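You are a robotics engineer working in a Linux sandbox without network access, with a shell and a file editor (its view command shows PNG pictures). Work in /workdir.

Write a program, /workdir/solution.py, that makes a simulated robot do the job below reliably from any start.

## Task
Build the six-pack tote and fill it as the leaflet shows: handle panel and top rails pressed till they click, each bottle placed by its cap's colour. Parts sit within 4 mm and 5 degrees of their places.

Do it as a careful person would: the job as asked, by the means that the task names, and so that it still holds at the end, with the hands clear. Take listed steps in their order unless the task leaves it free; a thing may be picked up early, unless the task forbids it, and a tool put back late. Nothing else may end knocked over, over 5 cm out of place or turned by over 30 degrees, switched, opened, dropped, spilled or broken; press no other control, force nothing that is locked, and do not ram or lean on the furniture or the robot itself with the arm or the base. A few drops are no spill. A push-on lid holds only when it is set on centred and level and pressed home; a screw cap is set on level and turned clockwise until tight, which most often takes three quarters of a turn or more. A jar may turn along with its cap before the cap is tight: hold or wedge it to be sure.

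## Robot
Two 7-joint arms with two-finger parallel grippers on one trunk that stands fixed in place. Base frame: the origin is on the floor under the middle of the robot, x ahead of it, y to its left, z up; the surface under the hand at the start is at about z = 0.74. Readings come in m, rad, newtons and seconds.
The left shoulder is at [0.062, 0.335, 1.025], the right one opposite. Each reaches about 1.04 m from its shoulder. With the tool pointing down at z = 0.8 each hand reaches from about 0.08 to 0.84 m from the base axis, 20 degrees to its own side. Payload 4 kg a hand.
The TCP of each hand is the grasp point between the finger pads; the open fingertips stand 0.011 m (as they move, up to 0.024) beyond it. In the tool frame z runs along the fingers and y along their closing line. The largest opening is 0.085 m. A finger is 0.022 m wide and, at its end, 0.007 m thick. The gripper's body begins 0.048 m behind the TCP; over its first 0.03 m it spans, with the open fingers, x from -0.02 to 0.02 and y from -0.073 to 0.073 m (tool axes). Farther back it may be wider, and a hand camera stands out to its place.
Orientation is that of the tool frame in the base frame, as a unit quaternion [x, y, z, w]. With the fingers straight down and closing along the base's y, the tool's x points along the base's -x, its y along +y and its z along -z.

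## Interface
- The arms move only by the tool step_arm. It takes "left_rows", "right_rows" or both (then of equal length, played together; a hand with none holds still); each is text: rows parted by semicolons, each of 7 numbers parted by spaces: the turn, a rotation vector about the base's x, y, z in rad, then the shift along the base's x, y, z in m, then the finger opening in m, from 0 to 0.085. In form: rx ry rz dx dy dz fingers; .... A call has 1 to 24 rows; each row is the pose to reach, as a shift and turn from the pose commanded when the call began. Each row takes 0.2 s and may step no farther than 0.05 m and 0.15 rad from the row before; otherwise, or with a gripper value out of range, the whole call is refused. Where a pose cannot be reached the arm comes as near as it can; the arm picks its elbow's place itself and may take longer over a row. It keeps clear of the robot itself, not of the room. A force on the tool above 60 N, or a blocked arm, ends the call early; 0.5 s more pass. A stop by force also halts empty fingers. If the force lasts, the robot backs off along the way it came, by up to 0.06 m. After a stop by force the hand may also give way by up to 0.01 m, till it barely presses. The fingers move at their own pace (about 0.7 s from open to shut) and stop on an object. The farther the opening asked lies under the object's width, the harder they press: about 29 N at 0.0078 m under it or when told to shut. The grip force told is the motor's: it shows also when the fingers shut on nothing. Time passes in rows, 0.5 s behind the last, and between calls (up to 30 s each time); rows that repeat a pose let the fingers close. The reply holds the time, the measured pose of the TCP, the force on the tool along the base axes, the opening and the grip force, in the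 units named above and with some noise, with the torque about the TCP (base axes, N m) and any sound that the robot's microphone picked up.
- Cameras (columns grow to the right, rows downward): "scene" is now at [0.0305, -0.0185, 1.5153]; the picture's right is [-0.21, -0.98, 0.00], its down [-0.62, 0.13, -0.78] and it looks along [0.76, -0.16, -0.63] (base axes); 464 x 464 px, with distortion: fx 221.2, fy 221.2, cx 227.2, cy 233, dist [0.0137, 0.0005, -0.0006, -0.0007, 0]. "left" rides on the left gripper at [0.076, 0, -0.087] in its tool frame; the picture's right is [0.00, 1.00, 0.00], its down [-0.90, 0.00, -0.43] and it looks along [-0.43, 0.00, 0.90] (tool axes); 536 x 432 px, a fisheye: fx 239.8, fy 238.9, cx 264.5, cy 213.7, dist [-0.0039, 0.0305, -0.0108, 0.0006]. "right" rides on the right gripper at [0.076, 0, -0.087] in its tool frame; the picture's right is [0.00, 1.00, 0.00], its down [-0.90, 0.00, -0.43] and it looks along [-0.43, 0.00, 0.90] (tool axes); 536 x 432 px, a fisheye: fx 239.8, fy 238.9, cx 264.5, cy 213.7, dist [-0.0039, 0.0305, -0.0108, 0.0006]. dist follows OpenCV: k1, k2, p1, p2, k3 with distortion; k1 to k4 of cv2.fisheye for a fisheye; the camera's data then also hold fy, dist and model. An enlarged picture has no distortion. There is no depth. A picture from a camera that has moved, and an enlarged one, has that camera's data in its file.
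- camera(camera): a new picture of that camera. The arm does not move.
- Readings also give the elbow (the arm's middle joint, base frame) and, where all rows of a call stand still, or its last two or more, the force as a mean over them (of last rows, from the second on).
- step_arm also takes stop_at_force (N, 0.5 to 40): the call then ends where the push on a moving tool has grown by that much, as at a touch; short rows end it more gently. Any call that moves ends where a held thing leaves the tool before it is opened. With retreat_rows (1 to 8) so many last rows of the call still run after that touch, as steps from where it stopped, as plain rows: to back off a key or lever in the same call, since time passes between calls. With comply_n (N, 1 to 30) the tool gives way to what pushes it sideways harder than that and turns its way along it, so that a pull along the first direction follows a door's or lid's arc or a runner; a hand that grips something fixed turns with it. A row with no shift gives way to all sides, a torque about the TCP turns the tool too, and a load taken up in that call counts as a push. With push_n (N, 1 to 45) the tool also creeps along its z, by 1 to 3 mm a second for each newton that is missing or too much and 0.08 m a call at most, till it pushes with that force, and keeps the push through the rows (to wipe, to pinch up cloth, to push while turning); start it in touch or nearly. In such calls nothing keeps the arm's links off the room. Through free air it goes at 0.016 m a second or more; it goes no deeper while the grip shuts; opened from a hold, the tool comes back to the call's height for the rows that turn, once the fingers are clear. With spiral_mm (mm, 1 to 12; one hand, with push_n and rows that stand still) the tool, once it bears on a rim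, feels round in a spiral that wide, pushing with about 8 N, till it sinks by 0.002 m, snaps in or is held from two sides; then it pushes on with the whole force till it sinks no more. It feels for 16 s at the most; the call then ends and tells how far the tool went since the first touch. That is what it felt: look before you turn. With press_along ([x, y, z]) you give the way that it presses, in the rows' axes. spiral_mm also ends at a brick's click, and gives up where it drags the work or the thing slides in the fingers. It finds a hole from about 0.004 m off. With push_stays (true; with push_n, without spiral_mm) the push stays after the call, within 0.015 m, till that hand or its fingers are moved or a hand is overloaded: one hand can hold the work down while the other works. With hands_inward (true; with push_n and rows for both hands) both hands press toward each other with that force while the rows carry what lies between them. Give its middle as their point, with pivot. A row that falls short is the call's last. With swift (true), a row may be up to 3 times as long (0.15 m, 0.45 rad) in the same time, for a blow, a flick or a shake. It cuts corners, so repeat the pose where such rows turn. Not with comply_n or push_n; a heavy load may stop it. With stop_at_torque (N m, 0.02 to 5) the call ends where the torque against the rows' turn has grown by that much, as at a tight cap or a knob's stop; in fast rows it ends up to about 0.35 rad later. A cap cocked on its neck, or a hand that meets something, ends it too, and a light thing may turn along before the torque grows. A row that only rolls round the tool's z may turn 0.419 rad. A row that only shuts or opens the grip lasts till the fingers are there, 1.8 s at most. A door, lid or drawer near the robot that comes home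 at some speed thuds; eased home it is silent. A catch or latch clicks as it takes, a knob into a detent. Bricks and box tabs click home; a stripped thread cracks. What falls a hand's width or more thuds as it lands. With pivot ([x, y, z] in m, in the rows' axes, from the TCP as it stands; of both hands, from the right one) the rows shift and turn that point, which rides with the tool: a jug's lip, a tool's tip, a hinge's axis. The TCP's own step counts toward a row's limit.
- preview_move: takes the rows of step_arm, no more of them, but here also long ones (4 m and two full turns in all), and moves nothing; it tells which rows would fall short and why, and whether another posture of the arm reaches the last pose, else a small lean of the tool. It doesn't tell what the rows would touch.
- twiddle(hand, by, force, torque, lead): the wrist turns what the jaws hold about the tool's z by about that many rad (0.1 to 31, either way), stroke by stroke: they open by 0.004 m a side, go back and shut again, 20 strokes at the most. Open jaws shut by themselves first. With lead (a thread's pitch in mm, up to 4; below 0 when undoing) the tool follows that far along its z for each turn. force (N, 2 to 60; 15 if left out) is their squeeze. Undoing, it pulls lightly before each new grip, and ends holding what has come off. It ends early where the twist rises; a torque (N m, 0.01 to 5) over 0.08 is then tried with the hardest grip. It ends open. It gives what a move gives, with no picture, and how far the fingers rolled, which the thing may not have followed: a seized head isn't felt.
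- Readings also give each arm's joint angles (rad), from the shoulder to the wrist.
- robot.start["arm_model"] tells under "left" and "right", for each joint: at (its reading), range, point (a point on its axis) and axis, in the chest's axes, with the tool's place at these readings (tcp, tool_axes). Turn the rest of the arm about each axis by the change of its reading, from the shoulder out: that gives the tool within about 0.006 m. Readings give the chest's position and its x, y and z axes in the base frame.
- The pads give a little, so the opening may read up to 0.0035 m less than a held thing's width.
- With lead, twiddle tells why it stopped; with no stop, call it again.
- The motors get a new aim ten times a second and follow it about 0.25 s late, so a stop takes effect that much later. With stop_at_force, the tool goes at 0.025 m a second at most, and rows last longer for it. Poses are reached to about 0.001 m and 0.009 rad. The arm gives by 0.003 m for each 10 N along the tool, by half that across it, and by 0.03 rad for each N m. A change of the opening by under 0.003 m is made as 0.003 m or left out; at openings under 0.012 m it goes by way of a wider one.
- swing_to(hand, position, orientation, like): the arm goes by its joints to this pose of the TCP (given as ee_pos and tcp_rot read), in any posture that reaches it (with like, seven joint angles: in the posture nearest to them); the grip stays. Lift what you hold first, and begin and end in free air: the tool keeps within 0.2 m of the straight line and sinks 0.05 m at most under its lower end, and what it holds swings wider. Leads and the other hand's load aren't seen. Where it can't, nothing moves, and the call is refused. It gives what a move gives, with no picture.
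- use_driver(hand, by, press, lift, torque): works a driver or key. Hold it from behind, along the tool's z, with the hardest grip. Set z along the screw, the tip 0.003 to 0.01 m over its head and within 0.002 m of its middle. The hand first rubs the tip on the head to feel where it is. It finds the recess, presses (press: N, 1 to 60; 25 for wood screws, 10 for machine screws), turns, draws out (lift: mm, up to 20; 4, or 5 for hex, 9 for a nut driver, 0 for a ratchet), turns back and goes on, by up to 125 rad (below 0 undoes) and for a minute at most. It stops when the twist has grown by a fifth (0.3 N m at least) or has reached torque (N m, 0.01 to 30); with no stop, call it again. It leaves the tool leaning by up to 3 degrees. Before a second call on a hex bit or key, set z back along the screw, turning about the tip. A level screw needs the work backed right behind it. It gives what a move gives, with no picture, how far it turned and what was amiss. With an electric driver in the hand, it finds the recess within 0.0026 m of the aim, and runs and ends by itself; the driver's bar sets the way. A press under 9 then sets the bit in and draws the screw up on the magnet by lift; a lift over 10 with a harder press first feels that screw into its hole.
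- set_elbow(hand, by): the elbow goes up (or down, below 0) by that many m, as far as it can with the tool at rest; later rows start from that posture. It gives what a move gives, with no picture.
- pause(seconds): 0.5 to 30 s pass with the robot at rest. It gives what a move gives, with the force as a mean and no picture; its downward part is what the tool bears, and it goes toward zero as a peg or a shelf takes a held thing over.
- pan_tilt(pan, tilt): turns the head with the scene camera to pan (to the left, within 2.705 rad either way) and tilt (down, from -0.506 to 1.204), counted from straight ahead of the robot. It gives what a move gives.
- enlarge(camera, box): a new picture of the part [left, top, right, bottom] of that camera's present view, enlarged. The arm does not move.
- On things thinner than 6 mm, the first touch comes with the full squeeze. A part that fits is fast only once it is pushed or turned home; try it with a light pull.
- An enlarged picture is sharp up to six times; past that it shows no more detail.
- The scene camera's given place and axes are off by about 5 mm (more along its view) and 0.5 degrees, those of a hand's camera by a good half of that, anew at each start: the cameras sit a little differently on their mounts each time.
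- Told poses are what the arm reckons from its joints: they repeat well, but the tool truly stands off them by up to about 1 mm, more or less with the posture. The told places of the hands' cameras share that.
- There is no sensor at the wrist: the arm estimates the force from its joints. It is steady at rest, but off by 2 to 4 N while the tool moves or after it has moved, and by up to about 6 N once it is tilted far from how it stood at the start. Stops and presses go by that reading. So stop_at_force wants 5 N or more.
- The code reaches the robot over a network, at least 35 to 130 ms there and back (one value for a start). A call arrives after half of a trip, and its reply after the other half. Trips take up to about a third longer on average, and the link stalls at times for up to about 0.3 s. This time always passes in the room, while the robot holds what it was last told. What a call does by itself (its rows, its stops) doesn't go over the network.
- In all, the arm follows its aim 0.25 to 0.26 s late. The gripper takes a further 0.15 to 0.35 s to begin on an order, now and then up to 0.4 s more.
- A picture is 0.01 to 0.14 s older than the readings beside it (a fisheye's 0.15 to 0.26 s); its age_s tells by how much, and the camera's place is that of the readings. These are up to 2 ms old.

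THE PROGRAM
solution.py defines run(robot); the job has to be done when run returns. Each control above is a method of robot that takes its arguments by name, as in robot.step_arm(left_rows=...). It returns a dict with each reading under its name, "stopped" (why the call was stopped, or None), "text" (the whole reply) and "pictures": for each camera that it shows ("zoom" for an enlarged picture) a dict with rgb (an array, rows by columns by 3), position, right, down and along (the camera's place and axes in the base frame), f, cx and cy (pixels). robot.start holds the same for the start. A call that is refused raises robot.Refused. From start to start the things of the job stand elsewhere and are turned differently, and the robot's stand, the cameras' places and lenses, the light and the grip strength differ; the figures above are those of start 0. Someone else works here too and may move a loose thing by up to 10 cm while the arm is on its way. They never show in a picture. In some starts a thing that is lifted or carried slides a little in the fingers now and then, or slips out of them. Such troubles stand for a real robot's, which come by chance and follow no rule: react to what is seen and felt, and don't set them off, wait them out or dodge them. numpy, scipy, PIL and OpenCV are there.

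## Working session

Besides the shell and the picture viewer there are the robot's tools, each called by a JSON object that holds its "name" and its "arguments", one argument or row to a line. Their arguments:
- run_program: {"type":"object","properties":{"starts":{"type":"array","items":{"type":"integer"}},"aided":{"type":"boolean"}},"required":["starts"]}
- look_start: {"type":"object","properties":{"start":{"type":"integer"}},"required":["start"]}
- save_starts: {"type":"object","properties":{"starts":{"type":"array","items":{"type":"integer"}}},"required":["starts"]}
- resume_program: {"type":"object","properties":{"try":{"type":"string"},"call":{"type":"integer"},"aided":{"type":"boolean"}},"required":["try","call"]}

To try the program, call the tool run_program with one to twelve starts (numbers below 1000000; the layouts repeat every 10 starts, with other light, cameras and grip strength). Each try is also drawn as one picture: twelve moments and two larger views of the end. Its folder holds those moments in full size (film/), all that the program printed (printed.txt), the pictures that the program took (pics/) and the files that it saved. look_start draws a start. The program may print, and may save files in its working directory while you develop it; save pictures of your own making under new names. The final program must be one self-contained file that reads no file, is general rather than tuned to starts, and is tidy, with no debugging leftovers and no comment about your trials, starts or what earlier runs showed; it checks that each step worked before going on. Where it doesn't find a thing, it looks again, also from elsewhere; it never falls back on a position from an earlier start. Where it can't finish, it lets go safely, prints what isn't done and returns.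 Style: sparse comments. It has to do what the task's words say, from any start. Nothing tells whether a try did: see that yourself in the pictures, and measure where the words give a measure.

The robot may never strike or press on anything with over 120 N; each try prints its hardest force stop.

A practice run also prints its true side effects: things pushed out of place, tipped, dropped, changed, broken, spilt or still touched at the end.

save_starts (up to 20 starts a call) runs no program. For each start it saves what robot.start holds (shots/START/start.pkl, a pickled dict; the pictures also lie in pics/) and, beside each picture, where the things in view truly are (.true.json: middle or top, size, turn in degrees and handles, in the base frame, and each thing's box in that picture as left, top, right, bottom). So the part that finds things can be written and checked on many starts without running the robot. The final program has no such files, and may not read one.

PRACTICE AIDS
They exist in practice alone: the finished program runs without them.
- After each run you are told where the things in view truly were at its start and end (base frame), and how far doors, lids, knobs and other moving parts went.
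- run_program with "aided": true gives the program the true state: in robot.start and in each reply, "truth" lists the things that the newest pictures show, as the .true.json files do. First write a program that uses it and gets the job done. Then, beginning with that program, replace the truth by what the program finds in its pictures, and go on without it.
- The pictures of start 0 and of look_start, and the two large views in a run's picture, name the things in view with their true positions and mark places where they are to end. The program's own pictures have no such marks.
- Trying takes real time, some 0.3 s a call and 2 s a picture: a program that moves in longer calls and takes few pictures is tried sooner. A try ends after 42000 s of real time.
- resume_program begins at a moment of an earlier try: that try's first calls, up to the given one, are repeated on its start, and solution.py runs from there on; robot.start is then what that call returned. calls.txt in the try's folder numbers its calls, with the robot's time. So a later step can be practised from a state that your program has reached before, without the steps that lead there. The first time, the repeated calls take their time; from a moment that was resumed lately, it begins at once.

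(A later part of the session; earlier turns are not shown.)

```bash
cd /workdir; ls -la . src dev runs runs/006_start7 runs/006_start7/pics; wc -l src/* dev/*.py; cat src/a_geom.py src/b_shapes.py
```

```text
.:
total 64
drwxr-xr-x  8 agent agent  4096 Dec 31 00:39 .
drwxr-xr-x 22 root  root   4096 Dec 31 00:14 ..
drwxr-xr-x  2 agent agent  4096 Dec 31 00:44 dev
drwxr-xr-x  2 agent agent  4096 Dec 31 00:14 pics
drwxr-xr-x  7 agent agent  4096 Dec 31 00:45 runs
drwxr-xr-x 12 agent agent  4096 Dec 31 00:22 shots
-rw-r--r--  1 agent agent 31068 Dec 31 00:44 solution.py
drwxr-xr-x  2 agent agent  4096 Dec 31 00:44 src
drwxr-xr-x  3 agent agent  4096 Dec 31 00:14 start0

dev:
total 52
drwxr-xr-x 2 agent agent 4096 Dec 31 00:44 .
drwxr-xr-x 8 agent agent 4096 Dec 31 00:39 ..
-rw-r--r-- 1 agent agent 2538 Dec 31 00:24 base0.py
-rw-r--r-- 1 agent agent 1551 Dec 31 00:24 ex1.py
-rw-r--r-- 1 agent agent 2457 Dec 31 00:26 ex2.py
-rw-r--r-- 1 agent agent 5431 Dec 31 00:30 ex3.py
-rw-r--r-- 1 agent agent 2223 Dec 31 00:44 ex4.py
-rw-r--r-- 1 agent agent 1293 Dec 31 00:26 kin0.py
-rw-r--r-- 1 agent agent  276 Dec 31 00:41 m1.pkl
-rw-r--r-- 1 agent agent 1567 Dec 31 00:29 meas.py
-rw-r--r-- 1 agent agent  809 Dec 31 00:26 mont.py
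-rw-r--r-- 1 agent agent 2256 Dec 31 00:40 off.py

runs:
total 28
drwxr-xr-x 7 agent agent 4096 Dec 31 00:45 .
drwxr-xr-x 8 agent agent 4096 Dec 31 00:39 ..
drwxr-xr-x 4 agent agent 4096 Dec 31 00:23 002_start1
drwxr-xr-x 4 agent agent 4096 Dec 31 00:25 003_start1
drwxr-xr-x 4 agent agent 4096 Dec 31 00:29 004_start1
drwxr-xr-x 4 agent agent 4096 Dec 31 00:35 005_start1
drwxr-xr-x 4 agent agent 4096 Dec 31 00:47 006_start7

runs/006_start7:
total 1336
drwxr-xr-x 4 agent agent    4096 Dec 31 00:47 .
drwxr-xr-x 7 agent agent    4096 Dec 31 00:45 ..
-rw-r--r-- 1 agent agent    1345 Jan  1  1970 calls.txt
drwxr-xr-x 2 agent agent    4096 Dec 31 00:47 film
-rw-r--r-- 1 agent agent 1304829 Jan  1  1970 film.png
drwxr-xr-x 2 agent agent    4096 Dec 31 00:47 pics
-rw-r--r-- 1 agent agent    7118 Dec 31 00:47 printed.txt
-rw-r--r-- 1 agent agent   31068 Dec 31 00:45 solution.py

runs/006_start7/pics:
total 2432
drwxr-xr-x 2 agent agent   4096 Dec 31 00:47 .
drwxr-xr-x 4 agent agent   4096 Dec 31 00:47 ..
-rw-r--r-- 1 agent agent    273 Jan  1  1970 000_left.json
-rw-r--r-- 1 agent agent 334691 Jan  1  1970 000_left.png
-rw-r--r-- 1 agent agent    271 Jan  1  1970 000_right.json
-rw-r--r-- 1 agent agent 307079 Jan  1  1970 000_right.png
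-rw-r--r-- 1 agent agent    279 Jan  1  1970 000_scene.json
-rw-r--r-- 1 agent agent 326349 Jan  1  1970 000_scene.png
-rw-r--r-- 1 agent agent    279 Jan  1  1970 008_scene.json
-rw-r--r-- 1 agent agent 344436 Jan  1  1970 008_scene.png
-rw-r--r-- 1 agent agent    272 Jan  1  1970 073_right.json
-rw-r--r-- 1 agent agent 280348 Jan  1  1970 073_right.png
-rw-r--r-- 1 agent agent    269 Jan  1  1970 076_right.json
-rw-r--r-- 1 agent agent 271587 Jan  1  1970 076_right.png
-rw-r--r-- 1 agent agent    276 Jan  1  1970 080_right.json
-rw-r--r-- 1 agent agent 279528 Jan  1  1970 080_right.png
-rw-r--r-- 1 agent agent    271 Jan  1  1970 085_right.json
-rw-r--r-- 1 agent agent 289955 Jan  1  1970 085_right.png

src:
total 44
drwxr-xr-x 2 agent agent  4096 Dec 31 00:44 .
drwxr-xr-x 8 agent agent  4096 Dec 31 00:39 ..
-rw-r--r-- 1 agent agent  2271 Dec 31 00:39 a_geom.py
-rw-r--r-- 1 agent agent  9027 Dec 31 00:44 b_shapes.py
-rw-r--r-- 1 agent agent 11993 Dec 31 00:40 c_vision.py
-rw-r--r-- 1 agent agent  5554 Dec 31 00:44 d_arm.py
   90 src/a_geom.py
  204 src/b_shapes.py
  220 src/c_vision.py
  116 src/d_arm.py
   43 dev/base0.py
   32 dev/ex1.py
   51 dev/ex2.py
   85 dev/ex3.py
   28 dev/ex4.py
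   25 dev/kin0.py
   23 dev/meas.py
   15 dev/mont.py
   35 dev/off.py
  967 total
"""Builds the six-pack tote shown on the leaflet and fills it with the six bottles."""
import cv2
import numpy as np
from scipy.spatial import ConvexHull
from scipy.spatial.transform import Rotation

MM = 0.001
DEG = np.pi / 180
UP = np.array([0.0, 0.0, 1.0])
HANDS = ("left", "right")


class Trouble(Exception):
    """A step did not work out."""


# ---------------------------------------------------------------- poses

def pose(p=(0, 0, 0), R=None):
    T = np.eye(4)
    T[:3, 3] = p
    if R is not None:
        T[:3, :3] = R
    return T


def turn(axis, degrees):
    return Rotation.from_euler(axis, degrees, degrees=True).as_matrix()


def flat(x, y, z, yaw=0.0):
    return pose((x, y, z), turn("z", yaw))


def inv(T):
    return pose(-T[:3, :3].T @ T[:3, 3], T[:3, :3].T)


def apply(T, points):
    return np.asarray(points) @ T[:3, :3].T + T[:3, 3]


def shifted(T, by):
    return pose(T[:3, 3] + by, T[:3, :3])


def nudged(T, d):
    """T shifted by d[:3] and turned by d[3:] about its origin, in its own axes."""
    return T @ pose(d[:3], Rotation.from_rotvec(d[3:]).as_matrix())


def offset(A, B):
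    """The nudge that takes A to B."""
    D = inv(A) @ B
    return np.r_[D[:3, 3], Rotation.from_matrix(D[:3, :3]).as_rotvec()]


def apart(A, B):
    """Distance in mm and angle in degrees between two poses."""
    d = offset(A, B)
    return np.linalg.norm(d[:3]) / MM, np.linalg.norm(d[3:]) / DEG


def between(A, B, s):
    rot = Rotation.from_matrix(B[:3, :3] @ A[:3, :3].T).as_rotvec()
    return pose(A[:3, 3] + s * (B[:3, 3] - A[:3, 3]), Rotation.from_rotvec(s * rot).as_matrix() @ A[:3, :3])


def yaw_of(T):
    return np.arctan2(T[1, 0], T[0, 0]) / DEG


def wrap(degrees, period=360):
    return (degrees + period / 2) % period - period / 2


def unit(v):
    return v / (np.linalg.norm(v, axis=-1, keepdims=True) + 1e-12)


def pointing(heading, lean, roll=0.0):
    """Tool axes with the fingers leaning from straight down toward heading, camera on top."""
    return turn("z", heading) @ turn("y", -lean) @ np.diag([1.0, -1.0, -1.0]) @ turn("z", roll)


def spread(x, y, z, rx, ry, rz):
    """Standard deviations of a pose, given in mm and degrees."""
    return np.array([x * MM, y * MM, z * MM, rx * DEG, ry * DEG, rz * DEG])


# ---------------------------------------------------------------- shapes (drawn in mm)

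class Shape:
    """Convex solids for hiding and bumping, and the edges that a camera sees."""

    def __init__(self, colour=None):
        self.colour = colour
        self.solids, self.corners, self.edges = [], [], []
        self.profile = None

    def solid(self, points):
        points = np.array(points, float) * MM
        planes = ConvexHull(points).equations
        self.solids.append(planes[np.unique(planes.round(5), axis=0, return_index=True)[1]])
        self.corners.append(points)
        return self

    def block(self, xs, ys, zs):
        return self.solid([(x, y, z) for x in xs for y in ys for z in zs])

    def slab(self, outline, half):
        return self.solid([(x, y, z) for x, z in outline for y in (-half, half)])

    def edge(self, a, b, normal, other):
        self.edges.append([np.array(a) * MM, np.array(b) * MM, normal, other])

    def prism(self, outline, ends, axis, faces=(True, True), sides=True):
        """Edges of an anticlockwise outline drawn out along y (axis 1) or z (axis 2)."""
        def lift(p, w):
            return np.insert(np.array(p, float), axis, w)

        outline = np.array(outline, float)
        steps = np.roll(outline, -1, 0) - outline
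        normals = unit(np.c_[steps[:, 1], -steps[:, 0]])
        for i, (a, step, n) in enumerate(zip(outline, steps, normals)):
            for w, sign, wanted in zip(ends, (-1, 1), faces):
                if wanted and np.linalg.norm(step) > 3:
                    self.edge(lift(a, w), lift(a + step, w), lift(n, 0), lift((0, 0), sign))
            if sides and n @ normals[i - 1] < 0.8:
                self.edge(lift(a, ends[0]), lift(a, ends[1]), lift(n, 0), lift(normals[i - 1], 0))
        return self

    def slot(self, x, y, half_x, half_y, z):
        return self.prism(rectangle(half_x, half_y, x, y)[::-1], (z, z), 2, (False, True), False)

    @property
    def hull(self):
        return np.vstack(self.corners)


def rectangle(half_x, half_y, x=0, y=0):
    return [(x - half_x, y - half_y), (x + half_x, y - half_y), (x + half_x, y + half_y), (x - half_x, y + half_y)]


def mirrored(right_half):
    return list(right_half) + [(-x, z) for x, z in reversed(right_half)]


TONGUE, WALL, SLAT_HEIGHT, RAIL_HEIGHT, FLOOR_HEIGHT = 11.5, 98, 32, 12, 16
END_AT, DIVIDER_AT, SLAT_AT, TENON_AT = 108, 35, 71, 36
BOTTLE_HEIGHT = 226


def floor_shape():
    s = Shape("wood").block((-84, 84), (-124, 124), (-FLOOR_HEIGHT, 0))
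    s.prism(rectangle(84, 124), (-FLOOR_HEIGHT, 0), 2).slot(0, 0, 4.5, 22.7, 0)
    for side in (-1, 1):
        s.slot(0, side * END_AT, 60.8, 6.5, 0).slot(0, side * DIVIDER_AT, 50.7, 3.5, 0)
    return s


def end_shape():
    s = Shape("wood").block((-82, 82), (-6, 6), (0, WALL)).block((-60, 60), (-6, 6), (-TONGUE, 0))
    section = [(-82, -6), (82, -6), (82, 6)]
    for x, half in ((SLAT_AT, 3.5), (0, 4.5), (-SLAT_AT, 3.5)):
        section += [(x + half, 6), (x + half, 0), (x - half, 0), (x - half, 6)]
    s.prism(section + [(-82, 6)], (0, WALL), 2, (False, True))
    for x, side in ((-71, -1), (71, 1)):
        s.edge((x - 11, -6, 0), (x + 11, -6, 0), (0, -1, 0), (0, 0, -1))
        s.block((side * TENON_AT - 10, side * TENON_AT + 10), (-3, 3), (WALL, WALL + 9))
        s.prism(rectangle(10, 3, side * TENON_AT), (WALL, WALL + 8.3), 2, (False, True))
    return s.prism(rectangle(60, 6), (1.5 - TONGUE, 0), 2, (True, False))


def divider_shape():
    s = Shape("wood").block((-67.5, 67.5), (-3, 3), (0, 35)).block((-50, 50), (-3, 3), (-TONGUE, 0))
    for side in (-1, 1):
        s.slab([(side * x, z) for x, z in ((4.5, 35), (67.5, 35), (67.5, 66), (63.5, 70), (7.5, 70), (4.5, 66))], 3)
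    half = [(50, 1.2 - TONGUE), (50, 0), (67.5, 0), (67.5, 66), (63.5, 70), (7.5, 70), (4.5, 66), (4.5, 35)]
    return s.prism(mirrored(half), (-3, 3), 1)


def handle_shape():
    s = Shape("green").block((-22, 22), (-4, 4), (-TONGUE, 0)).block((-107.5, 107.5), (-4, 4), (35.5, 95))
    s.block((-31.5, 31.5), (-4, 4), (0, 36)).slab(mirrored([(90, 95), (62.5, 158)]), 4)
    s.slab(mirrored([(59.5, 184), (58, 195), (48, 205)]), 4)
    for side in (-1, 1):
        s.block((side * 38.5, side * 107.5), (-4, 4), (0, 36))
        s.slab([(side * x, z) for x, z in ((43, 158), (62, 158), (59.5, 184), (43, 184))], 4)
    half = [(22, 0.7 - TONGUE), (22, 0), (28.5, 0), (31.5, 4), (31.5, 35.5), (38.5, 35.5), (38.5, 4), (41.5, 0),
            (107.5, 0), (107.5, 95), (90, 95), (62, 159), (58, 195), (48, 205)]
    s.prism(mirrored(half), (-4, 4), 1)
    for z, facing in ((158, 1), (184, -1)):
        for y in (-4, 4):
            s.edge((-30, y, z), (30, y, z), (0, 0, facing), (0, np.sign(y), 0))
    return s


def bar_shape(colour, half_x, half_y, height):
    s = Shape(colour).block((-half_x, half_x), (-half_y, half_y), (0, height))
    return s.prism(rectangle(half_x, half_y), (0, height), 2)


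def rail_shape():
    s = bar_shape("green", 82, 10, RAIL_HEIGHT)
    for side in (-1, 1):
        s.slot(side * TENON_AT, 0, 10.6, 3.6, RAIL_HEIGHT)
    return s


def bottle_shape():
    s = Shape()
    profile = [(29.5, 0), (30.5, 3), (30.5, 108), (28.7, 122), (22, 143), (15.7, 165), (13.2, 192), (12.6, 216),
               (15.7, 216.5), (13.3, BOTTLE_HEIGHT)]
    s.profile = np.array(profile) * MM
    ring = np.arange(12) * np.pi / 6
    for piece in (profile[:4], profile[3:6], profile[5:8], profile[8:]):
        s.solid([(r * np.cos(a), r * np.sin(a), z) for r, z in piece for a in ring])
    return s


FLOOR, END, DIVIDER, HANDLE = floor_shape(), end_shape(), divider_shape(), handle_shape()
PLAIN_SLAT, NAME_SLAT = bar_shape("wood", 107.5, 3, SLAT_HEIGHT), bar_shape("green", 107.5, 3, SLAT_HEIGHT)
RAIL, BOTTLE = rail_shape(), bottle_shape()
PANEL_RACK, SLAT_RACK = bar_shape("rack", 80, 95, 18), bar_shape("rack", 60, 100, 16)


def gripper_shape(width):
    """The hand in its tool frame at this opening."""
    half = width / MM / 2
    tip = np.sqrt(57.5 ** 2 - (half - 5.5) ** 2) - 33
    elbow, elbow_z = 61.5 + 0.63 * half - 0.0075 * half ** 2, -66 - 0.4 * half
    s = Shape()
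    for side in (-1, 1):
        def piece(x, outline):
            s.solid([(sx * x, side * y, z) for y, z in outline for sx in (-1, 1)])

        piece(11, rectangle(3.5, 19, half + 3.5, tip - 19))
        piece(8, rectangle(6.3, 17, half + 6.3, tip - 23))
        piece(14, [(half + 2, tip - 38), (half + 13, tip - 38), (half + 31, tip - 44), (half + 34, tip - 50),
                   (half + 2, tip - 53)])
        piece(19, [(half + 2, tip - 41), (half + 14, tip - 41), (20, -80), (7, -80)])
        piece(16, [(half + 22, tip - 50), (half + 34, tip - 46), (elbow, elbow_z + 5), (elbow, elbow_z - 4),
                   (elbow - 10, elbow_z - 6)])
        piece(12, [(elbow - 20, elbow_z + 12), (elbow - 8, elbow_z - 6), (35, -90), (25, -75)])
    s.solid([(x, side * y, z) for x in (-20, 20) for side in (-1, 1) for y, z in ((20, -48), (42, -78), (38, -100))])
    ring = np.arange(10) * np.pi / 5
    s.solid([(r * np.cos(a), r * np.sin(a), z) for r, z in ((39, -98), (42, -200), (48, -310)) for a in ring])
    s.block((-56, -30), (-17, 17), (-122, -82)).block((36, 87), (-46, 46), (-177, -130))
    return s.solid([(x, y, z) for y in (-17, 17) for x, z in ((66, -94), (90, -82), (103, -105), (78, -118), (38, -128))])


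def surface_points(shape, step):
    """Points along all edges of the solids of a shape."""
    points = []
    for corners, planes in zip(shape.corners, shape.solids):
        on = np.abs(corners @ planes[:, :3].T + planes[:, 3]) < 1e-5
        for i, j in zip(*np.nonzero(np.triu(on.astype(int) @ on.T >= 2, 1))):
            count = int(np.linalg.norm(corners[i] - corners[j]) / step) + 2
            points.append(np.linspace(corners[i], corners[j], count))
    return np.vstack(points)


def hidden(eye, points, bodies, grow):
    """Which points a body, grown by so much, hides from the eye."""
    out = np.zeros(len(points), bool)
    for shape, T in bodies:
        back = inv(T)
        start = apply(back, eye)
        rays = apply(back, points) - start
        for planes in shape.solids:
            height = planes[:, :3] @ start + planes[:, 3] - grow
            rate = rays @ planes[:, :3].T
            rate[np.abs(rate) < 1e-12] = 1e-12
            reach = -height / rate
            enter = np.where(rate < 0, reach, 0).max(1)
            leave = np.where(rate > 0, reach, 1).min(1)
            out |= (enter < leave) & (enter < 1)
    return out


def gap(points, bodies):
    """About how far the nearest of the points stays outside the bodies."""
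    least = 1.0
    for shape, T in bodies:
        local = apply(inv(T), points)
        hull = shape.hull
        local = local[((local > hull.min(0) - 0.03) & (local < hull.max(0) + 0.03)).all(1)]
        if len(local):
            for planes in shape.solids:
                least = min(least, (local @ planes[:, :3].T + planes[:, 3]).max(1).min())
    return min(least, 0.03)
```

```bash
cd /workdir; cat src/c_vision.py src/d_arm.py
```

```text
# ---------------------------------------------------------------- pictures and edge fitting

class View:
    """A picture with the place of its camera."""

    def __init__(self, picture, camera, mount=np.zeros(6), white=np.ones(3), blockers=()):
        self.picture, self.camera, self.white, self.blockers = picture, camera, white, list(blockers)
        axes = np.array([picture["right"], picture["down"], picture["along"]]).T
        self.told = pose(picture["position"], Rotation.from_matrix(axes).as_matrix())
        self.T = nudged(self.told, mount)
        self.f = np.array([picture["f"], picture.get("fy", picture["f"])])
        self.centre = np.array([picture["cx"], picture["cy"]])
        self.image = cv2.GaussianBlur(picture["rgb"].astype(np.float32), (0, 0), 0.6)
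        self.size = np.array(self.image.shape[1::-1])

    def pixels(self, local):
        x, y, z = np.moveaxis(local, -1, 0)
        model, k = self.picture.get("model"), self.picture.get("dist")
        if model == "fisheye":
            r = np.hypot(x, y) + 1e-12
            t = np.arctan2(r, z)
            scale = t * (1 + k[0] * t ** 2 + k[1] * t ** 4 + k[2] * t ** 6 + k[3] * t ** 8) / r
            scale = np.where(t < 1.05, scale, 1e3 / r)
        else:
            scale = 1 / np.maximum(z, 1e-4)
            if model == "radial":
                r2 = np.minimum((x * x + y * y) * scale ** 2, 9)
                scale = scale * (1 + k[0] * r2 + k[1] * r2 ** 2)
        return np.stack([x * scale, y * scale], -1) * self.f + self.centre

    def project(self, points):
        return self.pixels(apply(inv(self.T), points))

    def rays(self, pixels):
        """Directions of the pixels of an enlarged picture."""
        xy = (np.asarray(pixels, float) - self.centre) / self.f
        return unit(np.concatenate([xy, np.ones_like(xy[..., :1])], -1) @ self.T[:3, :3].T)

    def inside(self, pixels, margin=3):
        return ((pixels > margin) & (pixels < self.size - 1 - margin)).all(-1)

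    def colours(self, pixels, image=None):
        grid = pixels.reshape(len(pixels), -1, 2).astype(np.float32)
        image = self.image if image is None else image
        out = np.concatenate([cv2.remap(image, part, None, cv2.INTER_LINEAR, borderMode=cv2.BORDER_REPLICATE)
                              for part in np.array_split(grid, len(grid) // 30000 + 1)])
        return out.reshape(pixels.shape[:-1] + image.shape[2:])

    def likeness(self, rgb, colour):
        """From 0 to 1, how much these pixel values look like a material."""
        r, g, b = np.moveaxis(np.log(rgb / self.white + 4), -1, 0)

        def above(x, low, high):
            return np.clip((x - low) / (high - low), 0, 1)

        if colour == "wood":
            return above(r - b, 0.15, 0.35) * above(r - g, 0.0, 0.08) * above(g - b, 0.03, 0.13)
        if colour == "rack":
            return above(r - b, 0.05, 0.2) * above(r - g, 0.03, 0.12)
        if colour == "green":
            return above(g - r, 0.12, 0.3) * above(g - b, -0.06, 0.04)
        if colour == "table":
            return above(b - r, 0.1, 0.25) * above(b - g, 0.0, 0.08) * above(r - b, -1.0, -0.8)
        return np.ones(rgb.shape[:-1])


class Body:
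    """Shapes that move as one, with a pose and how far that may be off."""

    def __init__(self, pieces, T, doubt):
        self.pieces = [(pieces, np.eye(4))] if isinstance(pieces, Shape) else pieces
        self.T, self.doubt = T.copy(), doubt
        self.support, self.seen, self.error = 0.0, 0, doubt

    def placed(self):
        return [(shape, self.T @ T) for shape, T in self.pieces]


def outline_samples(shape, T, view, spacing):
    """Points on the edges of a shape that face the camera: place, direction, and the way into the shape."""
    eye = apply(inv(T), view.T[:3, 3])
    if shape.profile is not None:
        rows = []
        for (r0, z0), (r1, z1) in zip(shape.profile[:-1], shape.profile[1:]):
            slope = (r1 - r0) / (z1 - z0)
            for s in np.arange(0.5, (z1 - z0) / (5 * MM)) * 5 * MM:
                r, z = r0 + slope * s, z0 + s
                cosine = (r + slope * (eye[2] - z)) / np.hypot(eye[0], eye[1])
                if abs(cosine) < 0.97:
                    for a in np.arctan2(eye[1], eye[0]) + np.arccos(cosine) * np.array([-1, 1]):
                        out = np.array([np.cos(a), np.sin(a), 0])
                        rows.append([r * out + z * UP, unit(slope * out + UP), -out])
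        for r, z in shape.profile[[0, -1]]:
            for a in np.arange(24) * np.pi / 12:
                out = np.array([np.cos(a), np.sin(a), 0])
                if (out @ (eye - r * out) > 0) == (z == 0) and eye[2] > z + 0.03:
                    rows.append([r * out + z * UP, np.cross(UP, out), -out])
        points, along, inward = np.array(rows).reshape(-1, 3, 3).transpose(1, 0, 2)
        return apply(T, points), along @ T[:3, :3].T, inward @ T[:3, :3].T
    a, b, first, second = np.array(shape.edges).transpose(1, 0, 2)
    sight = unit(eye - (a + b) / 2)
    facing = np.maximum((first * sight).sum(1), (second * sight).sum(1)) > 0.02
    a, b, inward = a[facing], b[facing], -unit(first + second)[facing]
    length = np.linalg.norm(view.project(apply(T, a)) - view.project(apply(T, b)), axis=1)
    count = np.minimum(np.minimum(length / spacing, np.linalg.norm(b - a, axis=1) / (2 * MM)) + 0.5, 40).astype(int)
    index = np.repeat(np.arange(len(a)), count)
    share = (np.arange(len(index)) - np.repeat(np.cumsum(count) - count, count) + 0.5) / count[index]
    points = a[index] + (0.03 + 0.94 * share[:, None]) * (b - a)[index]
    return apply(T, points), unit(b - a)[index] @ T[:3, :3].T, inward[index] @ T[:3, :3].T


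class Edges:
    """The visible edge points of a body in a view, and the steps in the picture near each."""
    STEP, PEAKS = 0.5, 6

    def __init__(self, body, view, obstacles, reach, spacing):
        found = [(*outline_samples(shape, T, view, spacing), shape.colour) for shape, T in body.placed()]
        points, along, inward = (np.vstack([f[i] for f in found]) for i in range(3))
        colour = np.concatenate([[str(f[3])] * len(f[0]) for f in found])
        eye = view.T[:3, 3]
        keep = view.inside(view.project(points), 5)
        keep[keep] = ~hidden(eye, points[keep] - 0.5 * MM * inward[keep], obstacles, -0.4 * MM)
        keep[keep] = ~hidden(eye, points[keep], view.blockers, 2.5 * MM)
        self.points, along, inward, colour = points[keep], along[keep], inward[keep], colour[keep]
        self.body, self.view, self.count = body, view, int(keep.sum())
        if not self.count:
            return
        self.pixels = view.project(self.points)
        tangent = unit(view.project(self.points + 1e-4 * along) - self.pixels)
        self.normal = tangent[:, ::-1] * (1, -1)
        self.normal *= np.where(((view.project(self.points + 1e-4 * inward) - self.pixels) * self.normal).sum(1) > 0,
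                                -1, 1)[:, None]
        pull = np.stack([((view.project(self.points + 1e-5 * e) - self.pixels) * self.normal).sum(1) / 1e-5
                         for e in np.eye(3)], 1)
        self.scale = np.linalg.norm(pull, axis=1) * MM
        self.by_body, self.by_view = self.lever(pull, body.T), -self.lever(pull, view.T)
        self.find_steps(tangent, colour, min(reach * np.median(self.scale) + 3, 45))

    def lever(self, pull, T):
        return np.c_[pull @ T[:3, :3], np.cross(self.points - T[:3, 3], pull) @ T[:3, :3]]

    def find_steps(self, tangent, colour, reach):
        marks = np.arange(-int(reach / self.STEP) - 4, int(reach / self.STEP) + 5) * self.STEP
        line = self.pixels[:, None] + marks[:, None] * self.normal[:, None]
        rgb = np.mean([self.view.colours(line + s * tangent[:, None]) for s in (-2, -1, 0, 1, 2)], 0)
        rise = np.linalg.norm(rgb[:, 2:] - rgb[:, :-2], axis=2)
        left, middle, right = rise[:, 2:-4], rise[:, 3:-3], rise[:, 4:-2]
        place = marks[4:-4] + self.STEP * (left - right) / np.minimum(2 * (left + right - 2 * middle), -1e-6)
        strength = np.maximum(middle / (rgb[:, 4:-4].mean(2) + 40) - 0.015, 0)
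        strength = strength / (strength + 0.06) * ((middle > left) & (middle >= right))
        for name in set(colour):
            rows = colour == name
            strength[rows] *= 0.1 + 0.9 * np.maximum(self.view.likeness(rgb[rows, :-8], name),
                                                     self.view.likeness(rgb[rows, 2:-6], name))
        best = np.argsort(-strength, axis=1)[:, :self.PEAKS]
        self.strength = np.take_along_axis(strength, best, 1)
        self.steps = np.where(self.strength > 0, np.take_along_axis(place, best, 1), 1e3)


def fit(views, bodies, others=(), reach=(4.0, 1.5, 1.0), view_doubt=None, spacing=7.0):
    """Moves the bodies (and, given a doubt, the cameras) till their edges lie on those in the views.

    Each entry of reach is one round and tells how far, in mm, it searches.
    """
    movers = list(bodies) + (list(views) if view_doubt is not None else [])
    doubt = np.concatenate([b.doubt for b in bodies] + [view_doubt] * (len(movers) - len(bodies)))
    first = [m.T.copy() for m in movers]
    rng = np.random.default_rng(0)
    for distance in reach:
        obstacles = [piece for b in bodies for piece in b.placed()] + list(others)
        sets = [Edges(b, v, obstacles, distance, spacing * (1.5 if distance > 3 else 1)) for v in views for b in bodies]
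        sets = [e for e in sets if e.count]
        if not sets:
            break
        J = np.zeros((sum(e.count for e in sets), len(doubt)))
        owner = np.concatenate([[bodies.index(e.body)] * e.count for e in sets])
        row = 0
        for e in sets:
            for mover, block in ((e.body, e.by_body), (e.view, e.by_view)):
                if mover in movers:
                    J[row:row + e.count, 6 * movers.index(mover):][:, :6] = block
            row += e.count
        J *= doubt
        steps, strength, scale = (np.concatenate([getattr(e, key) for e in sets]) for key in ("steps", "strength", "scale"))
        fine = np.hypot(0.6, 0.3 * scale)
        moved = np.concatenate([offset(a, m.T) for a, m in zip(first, movers)]) / doubt

        def score(x, blur):
            near = strength * np.exp(-0.5 * ((steps - (J @ x)[:, None]) / blur[:, None]) ** 2)
            return near.max(1).sum() - 2 * np.sum((x + moved) ** 2)

        def climb(x, blurs):
            for blur in blurs:
                for _ in range(3):
                    miss = steps - (J @ x)[:, None]
                    near = strength ** 2 * np.exp(-0.5 * (miss / blur[:, None]) ** 2)
                    near /= near.sum(1, keepdims=True) + 0.1
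                    weight = 0.25 * near.sum(1) / blur ** 2
                    H = J.T @ (J * weight[:, None]) + np.eye(len(x))
                    x = x + np.linalg.solve(H, J.T @ (0.25 * (near * miss).sum(1) / blur ** 2) - x - moved)
            return x, H

        wide = np.hypot(fine, 0.25 * distance * scale)
        starts = [np.zeros(len(doubt))]
        if distance > 2:
            guesses = rng.normal(size=(600, len(doubt)))
            guesses *= np.minimum(1, distance * rng.uniform(0.3, 1, 600) / np.abs(guesses @ J.T / scale).max(1))[:, None]
            starts += sorted(guesses, key=lambda x: -score(x, wide))[:8]
        results = [climb(x, (wide, (wide + fine) / 2, fine)) for x in starts] + [climb(starts[0], (fine, fine))]
        x, H = max(results, key=lambda r: score(r[0], fine))
        error = np.sqrt(np.diag(np.linalg.inv(H))) * doubt
        hit = (np.minimum(strength / 0.4, 1) * (np.abs(steps - (J @ x)[:, None]) < 1.5 * fine[:, None])).max(1)
        for i, mover in enumerate(movers):
            mover.T = nudged(mover.T, (x * doubt)[6 * i:6 * i + 6])
            if i < len(bodies):
                mover.seen, mover.error = int((owner == i).sum()), error[6 * i:6 * i + 6]
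                mover.support = hit[owner == i].sum() / max(mover.seen, 1)
    return bodies


# ---------------------------------------------------------------- arms

WIDE = 0.085
LONGEST, SHORTEST = 0.715, 0.33


def rod(a, b, radius):
    """A body from a to b that stands in for a link of an arm."""
    along = unit(b - a)
    side = unit(np.cross(along, [0.3, 0.5, 0.81]))
    ring = [radius * (np.cos(t) * side + np.sin(t) * np.cross(along, side)) for t in np.arange(6) * np.pi / 3]
    ends = (a - 0.7 * radius * along, b + 0.7 * radius * along)
    return Shape().solid([(end + r) / MM for end in ends for r in ring]), np.eye(4)


class Arm:
    def __init__(self, robot, name):
        self.robot, self.name = robot, name
        self.side = 1 if name == "left" else -1
        model, chest = robot.start["arm_model"][name], np.array(robot.start["chest position"])
        self.at, self.limits = np.array(model["at"]), np.array(model["range"])
        self.points, self.axes = np.array(model["point"]) + chest, unit(np.array(model["axis"]))
        self.tool = pose(np.array(model["tcp"]) + chest, np.array(model["tool_axes"]).T)
        self.shoulder = self.points[1]
        self.hand_length = np.linalg.norm(self.points[5] - self.tool[:3, 3])
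        self.opening, self.heard = WIDE, []
        self.read(robot.start)
        self.aim = self.T

    def read(self, reply):
        def get(key):
            return np.array(reply[f"{self.name}_{key}"], float)

        self.T = pose(get("ee_pos"), Rotation.from_quat(get("tcp_rot")).as_matrix())
        self.q, self.force, self.elbow = get("joint angles"), get("ft_force"), get("elbow")
        self.width, self.squeeze = float(get("gripper_width")), float(get("grasp_force"))
        self.heard += [line for line in reply["text"].lower().splitlines() if "sound" in line or "heard" in line]
        return reply

    def forward(self, q):
        M, points, axes = np.eye(4), [], []
        for point, axis, angle in zip(self.points, self.axes, q - self.at):
            points.append(apply(M, point))
            axes.append(M[:3, :3] @ axis)
            R = cv2.Rodrigues(axis * angle)[0]
            M = M @ pose(point - R @ point, R)
        return M @ self.tool, np.array(points), np.array(axes)

    def wrist(self, T):
        return T[:3, 3] - self.hand_length * T[:3, 2]

    def slack(self, T):
        """How far inside its reach the arm stays at this tool pose."""
        distance = np.linalg.norm(self.wrist(T) - self.shoulder)
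        return min(LONGEST - distance, distance - SHORTEST)

    def posture(self, T):
        """Joint angles for a tool pose with the elbow up and the wrist not wound."""
        out = self.wrist(T) - self.shoulder
        q = np.array([-self.side * np.arctan2(out[1], out[0]), 0.5, 0, 1.4, 0, 0.9, 0])
        for _ in range(80):
            now, points, axes = self.forward(q)
            miss = np.r_[T[:3, 3] - now[:3, 3], 0.3 * Rotation.from_matrix(T[:3, :3] @ now[:3, :3].T).as_rotvec(), -0.3 * q[2]]
            J = np.vstack([np.cross(axes, now[:3, 3] - points).T, 0.3 * axes.T, 0.3 * np.eye(7)[2]])
            step = J.T @ np.linalg.solve(J @ J.T + 1e-3 * np.eye(7), miss)
            q = np.clip(q + step / max(1, np.abs(step).max() / 0.3), self.limits[:, 0] + 0.05, self.limits[:, 1] - 0.05)
        return q

    def bodies(self):
        return [(gripper_shape(self.width), self.T), rod(self.shoulder, self.elbow, 0.055),
                rod(self.elbow, self.wrist(self.T), 0.055)]

    def send(self, poses, **options):
        """One call through these poses; tells why it stopped, if it did."""
        rows = [[*Rotation.from_matrix(T[:3, :3] @ self.aim[:3, :3].T).as_rotvec(), *(T[:3, 3] - self.aim[:3, 3]),
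                 self.opening] for T in poses]
        text = "; ".join(" ".join(f"{x:.5f}" for x in row) for row in rows)
        reply = self.read(self.robot.step_arm(**{self.name + "_rows": text}, **options))
        stopped = reply["stopped"] or ("out of reach" if "out of reach" in reply["text"] else None)
        self.aim = self.T if stopped or "push_n" in options else poses[-1]
        return stopped

    def move(self, *targets, speed=0.04, **options):
        """Goes straight from target to target, easing in and out; speed is in m a row."""
        poses, last = [], self.aim
        for target in targets:
            distance, angle = apart(last, target)
            count = int(max(distance * MM / speed, angle * DEG / (3 * speed)) + 0.999)
            steps = np.ones(max(count, 1)) if count < 3 else np.r_[0.5, np.ones(count - 1), 0.5]
            poses += [between(last, target, s) for s in np.cumsum(steps) / steps.sum()]
            last = target
        for part in np.array_split(np.array(poses), (len(poses) + 21) // 22):
            stopped = self.send(part, **options)
            if stopped:
                return stopped

    def settle(self, target, tolerance=0.3, tries=4):
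        """Trims the aim till the measured pose is the target."""
        for _ in range(tries):
            distance, angle = apart(self.T, target)
            if distance < tolerance and angle < 0.6 * tolerance:
                break
            self.move(nudged(self.aim, offset(self.T, target)))

    def grip(self, opening):
        self.opening = opening
        self.send([self.aim] * 2)
        return self.width

    def swing(self, T):
        quat = Rotation.from_matrix(T[:3, :3]).as_quat()
        self.read(self.robot.swing_to(hand=self.name, position=T[:3, 3].tolist(), orientation=quat.tolist(),
                                      like=self.posture(T).tolist()))
        self.aim = self.T
```

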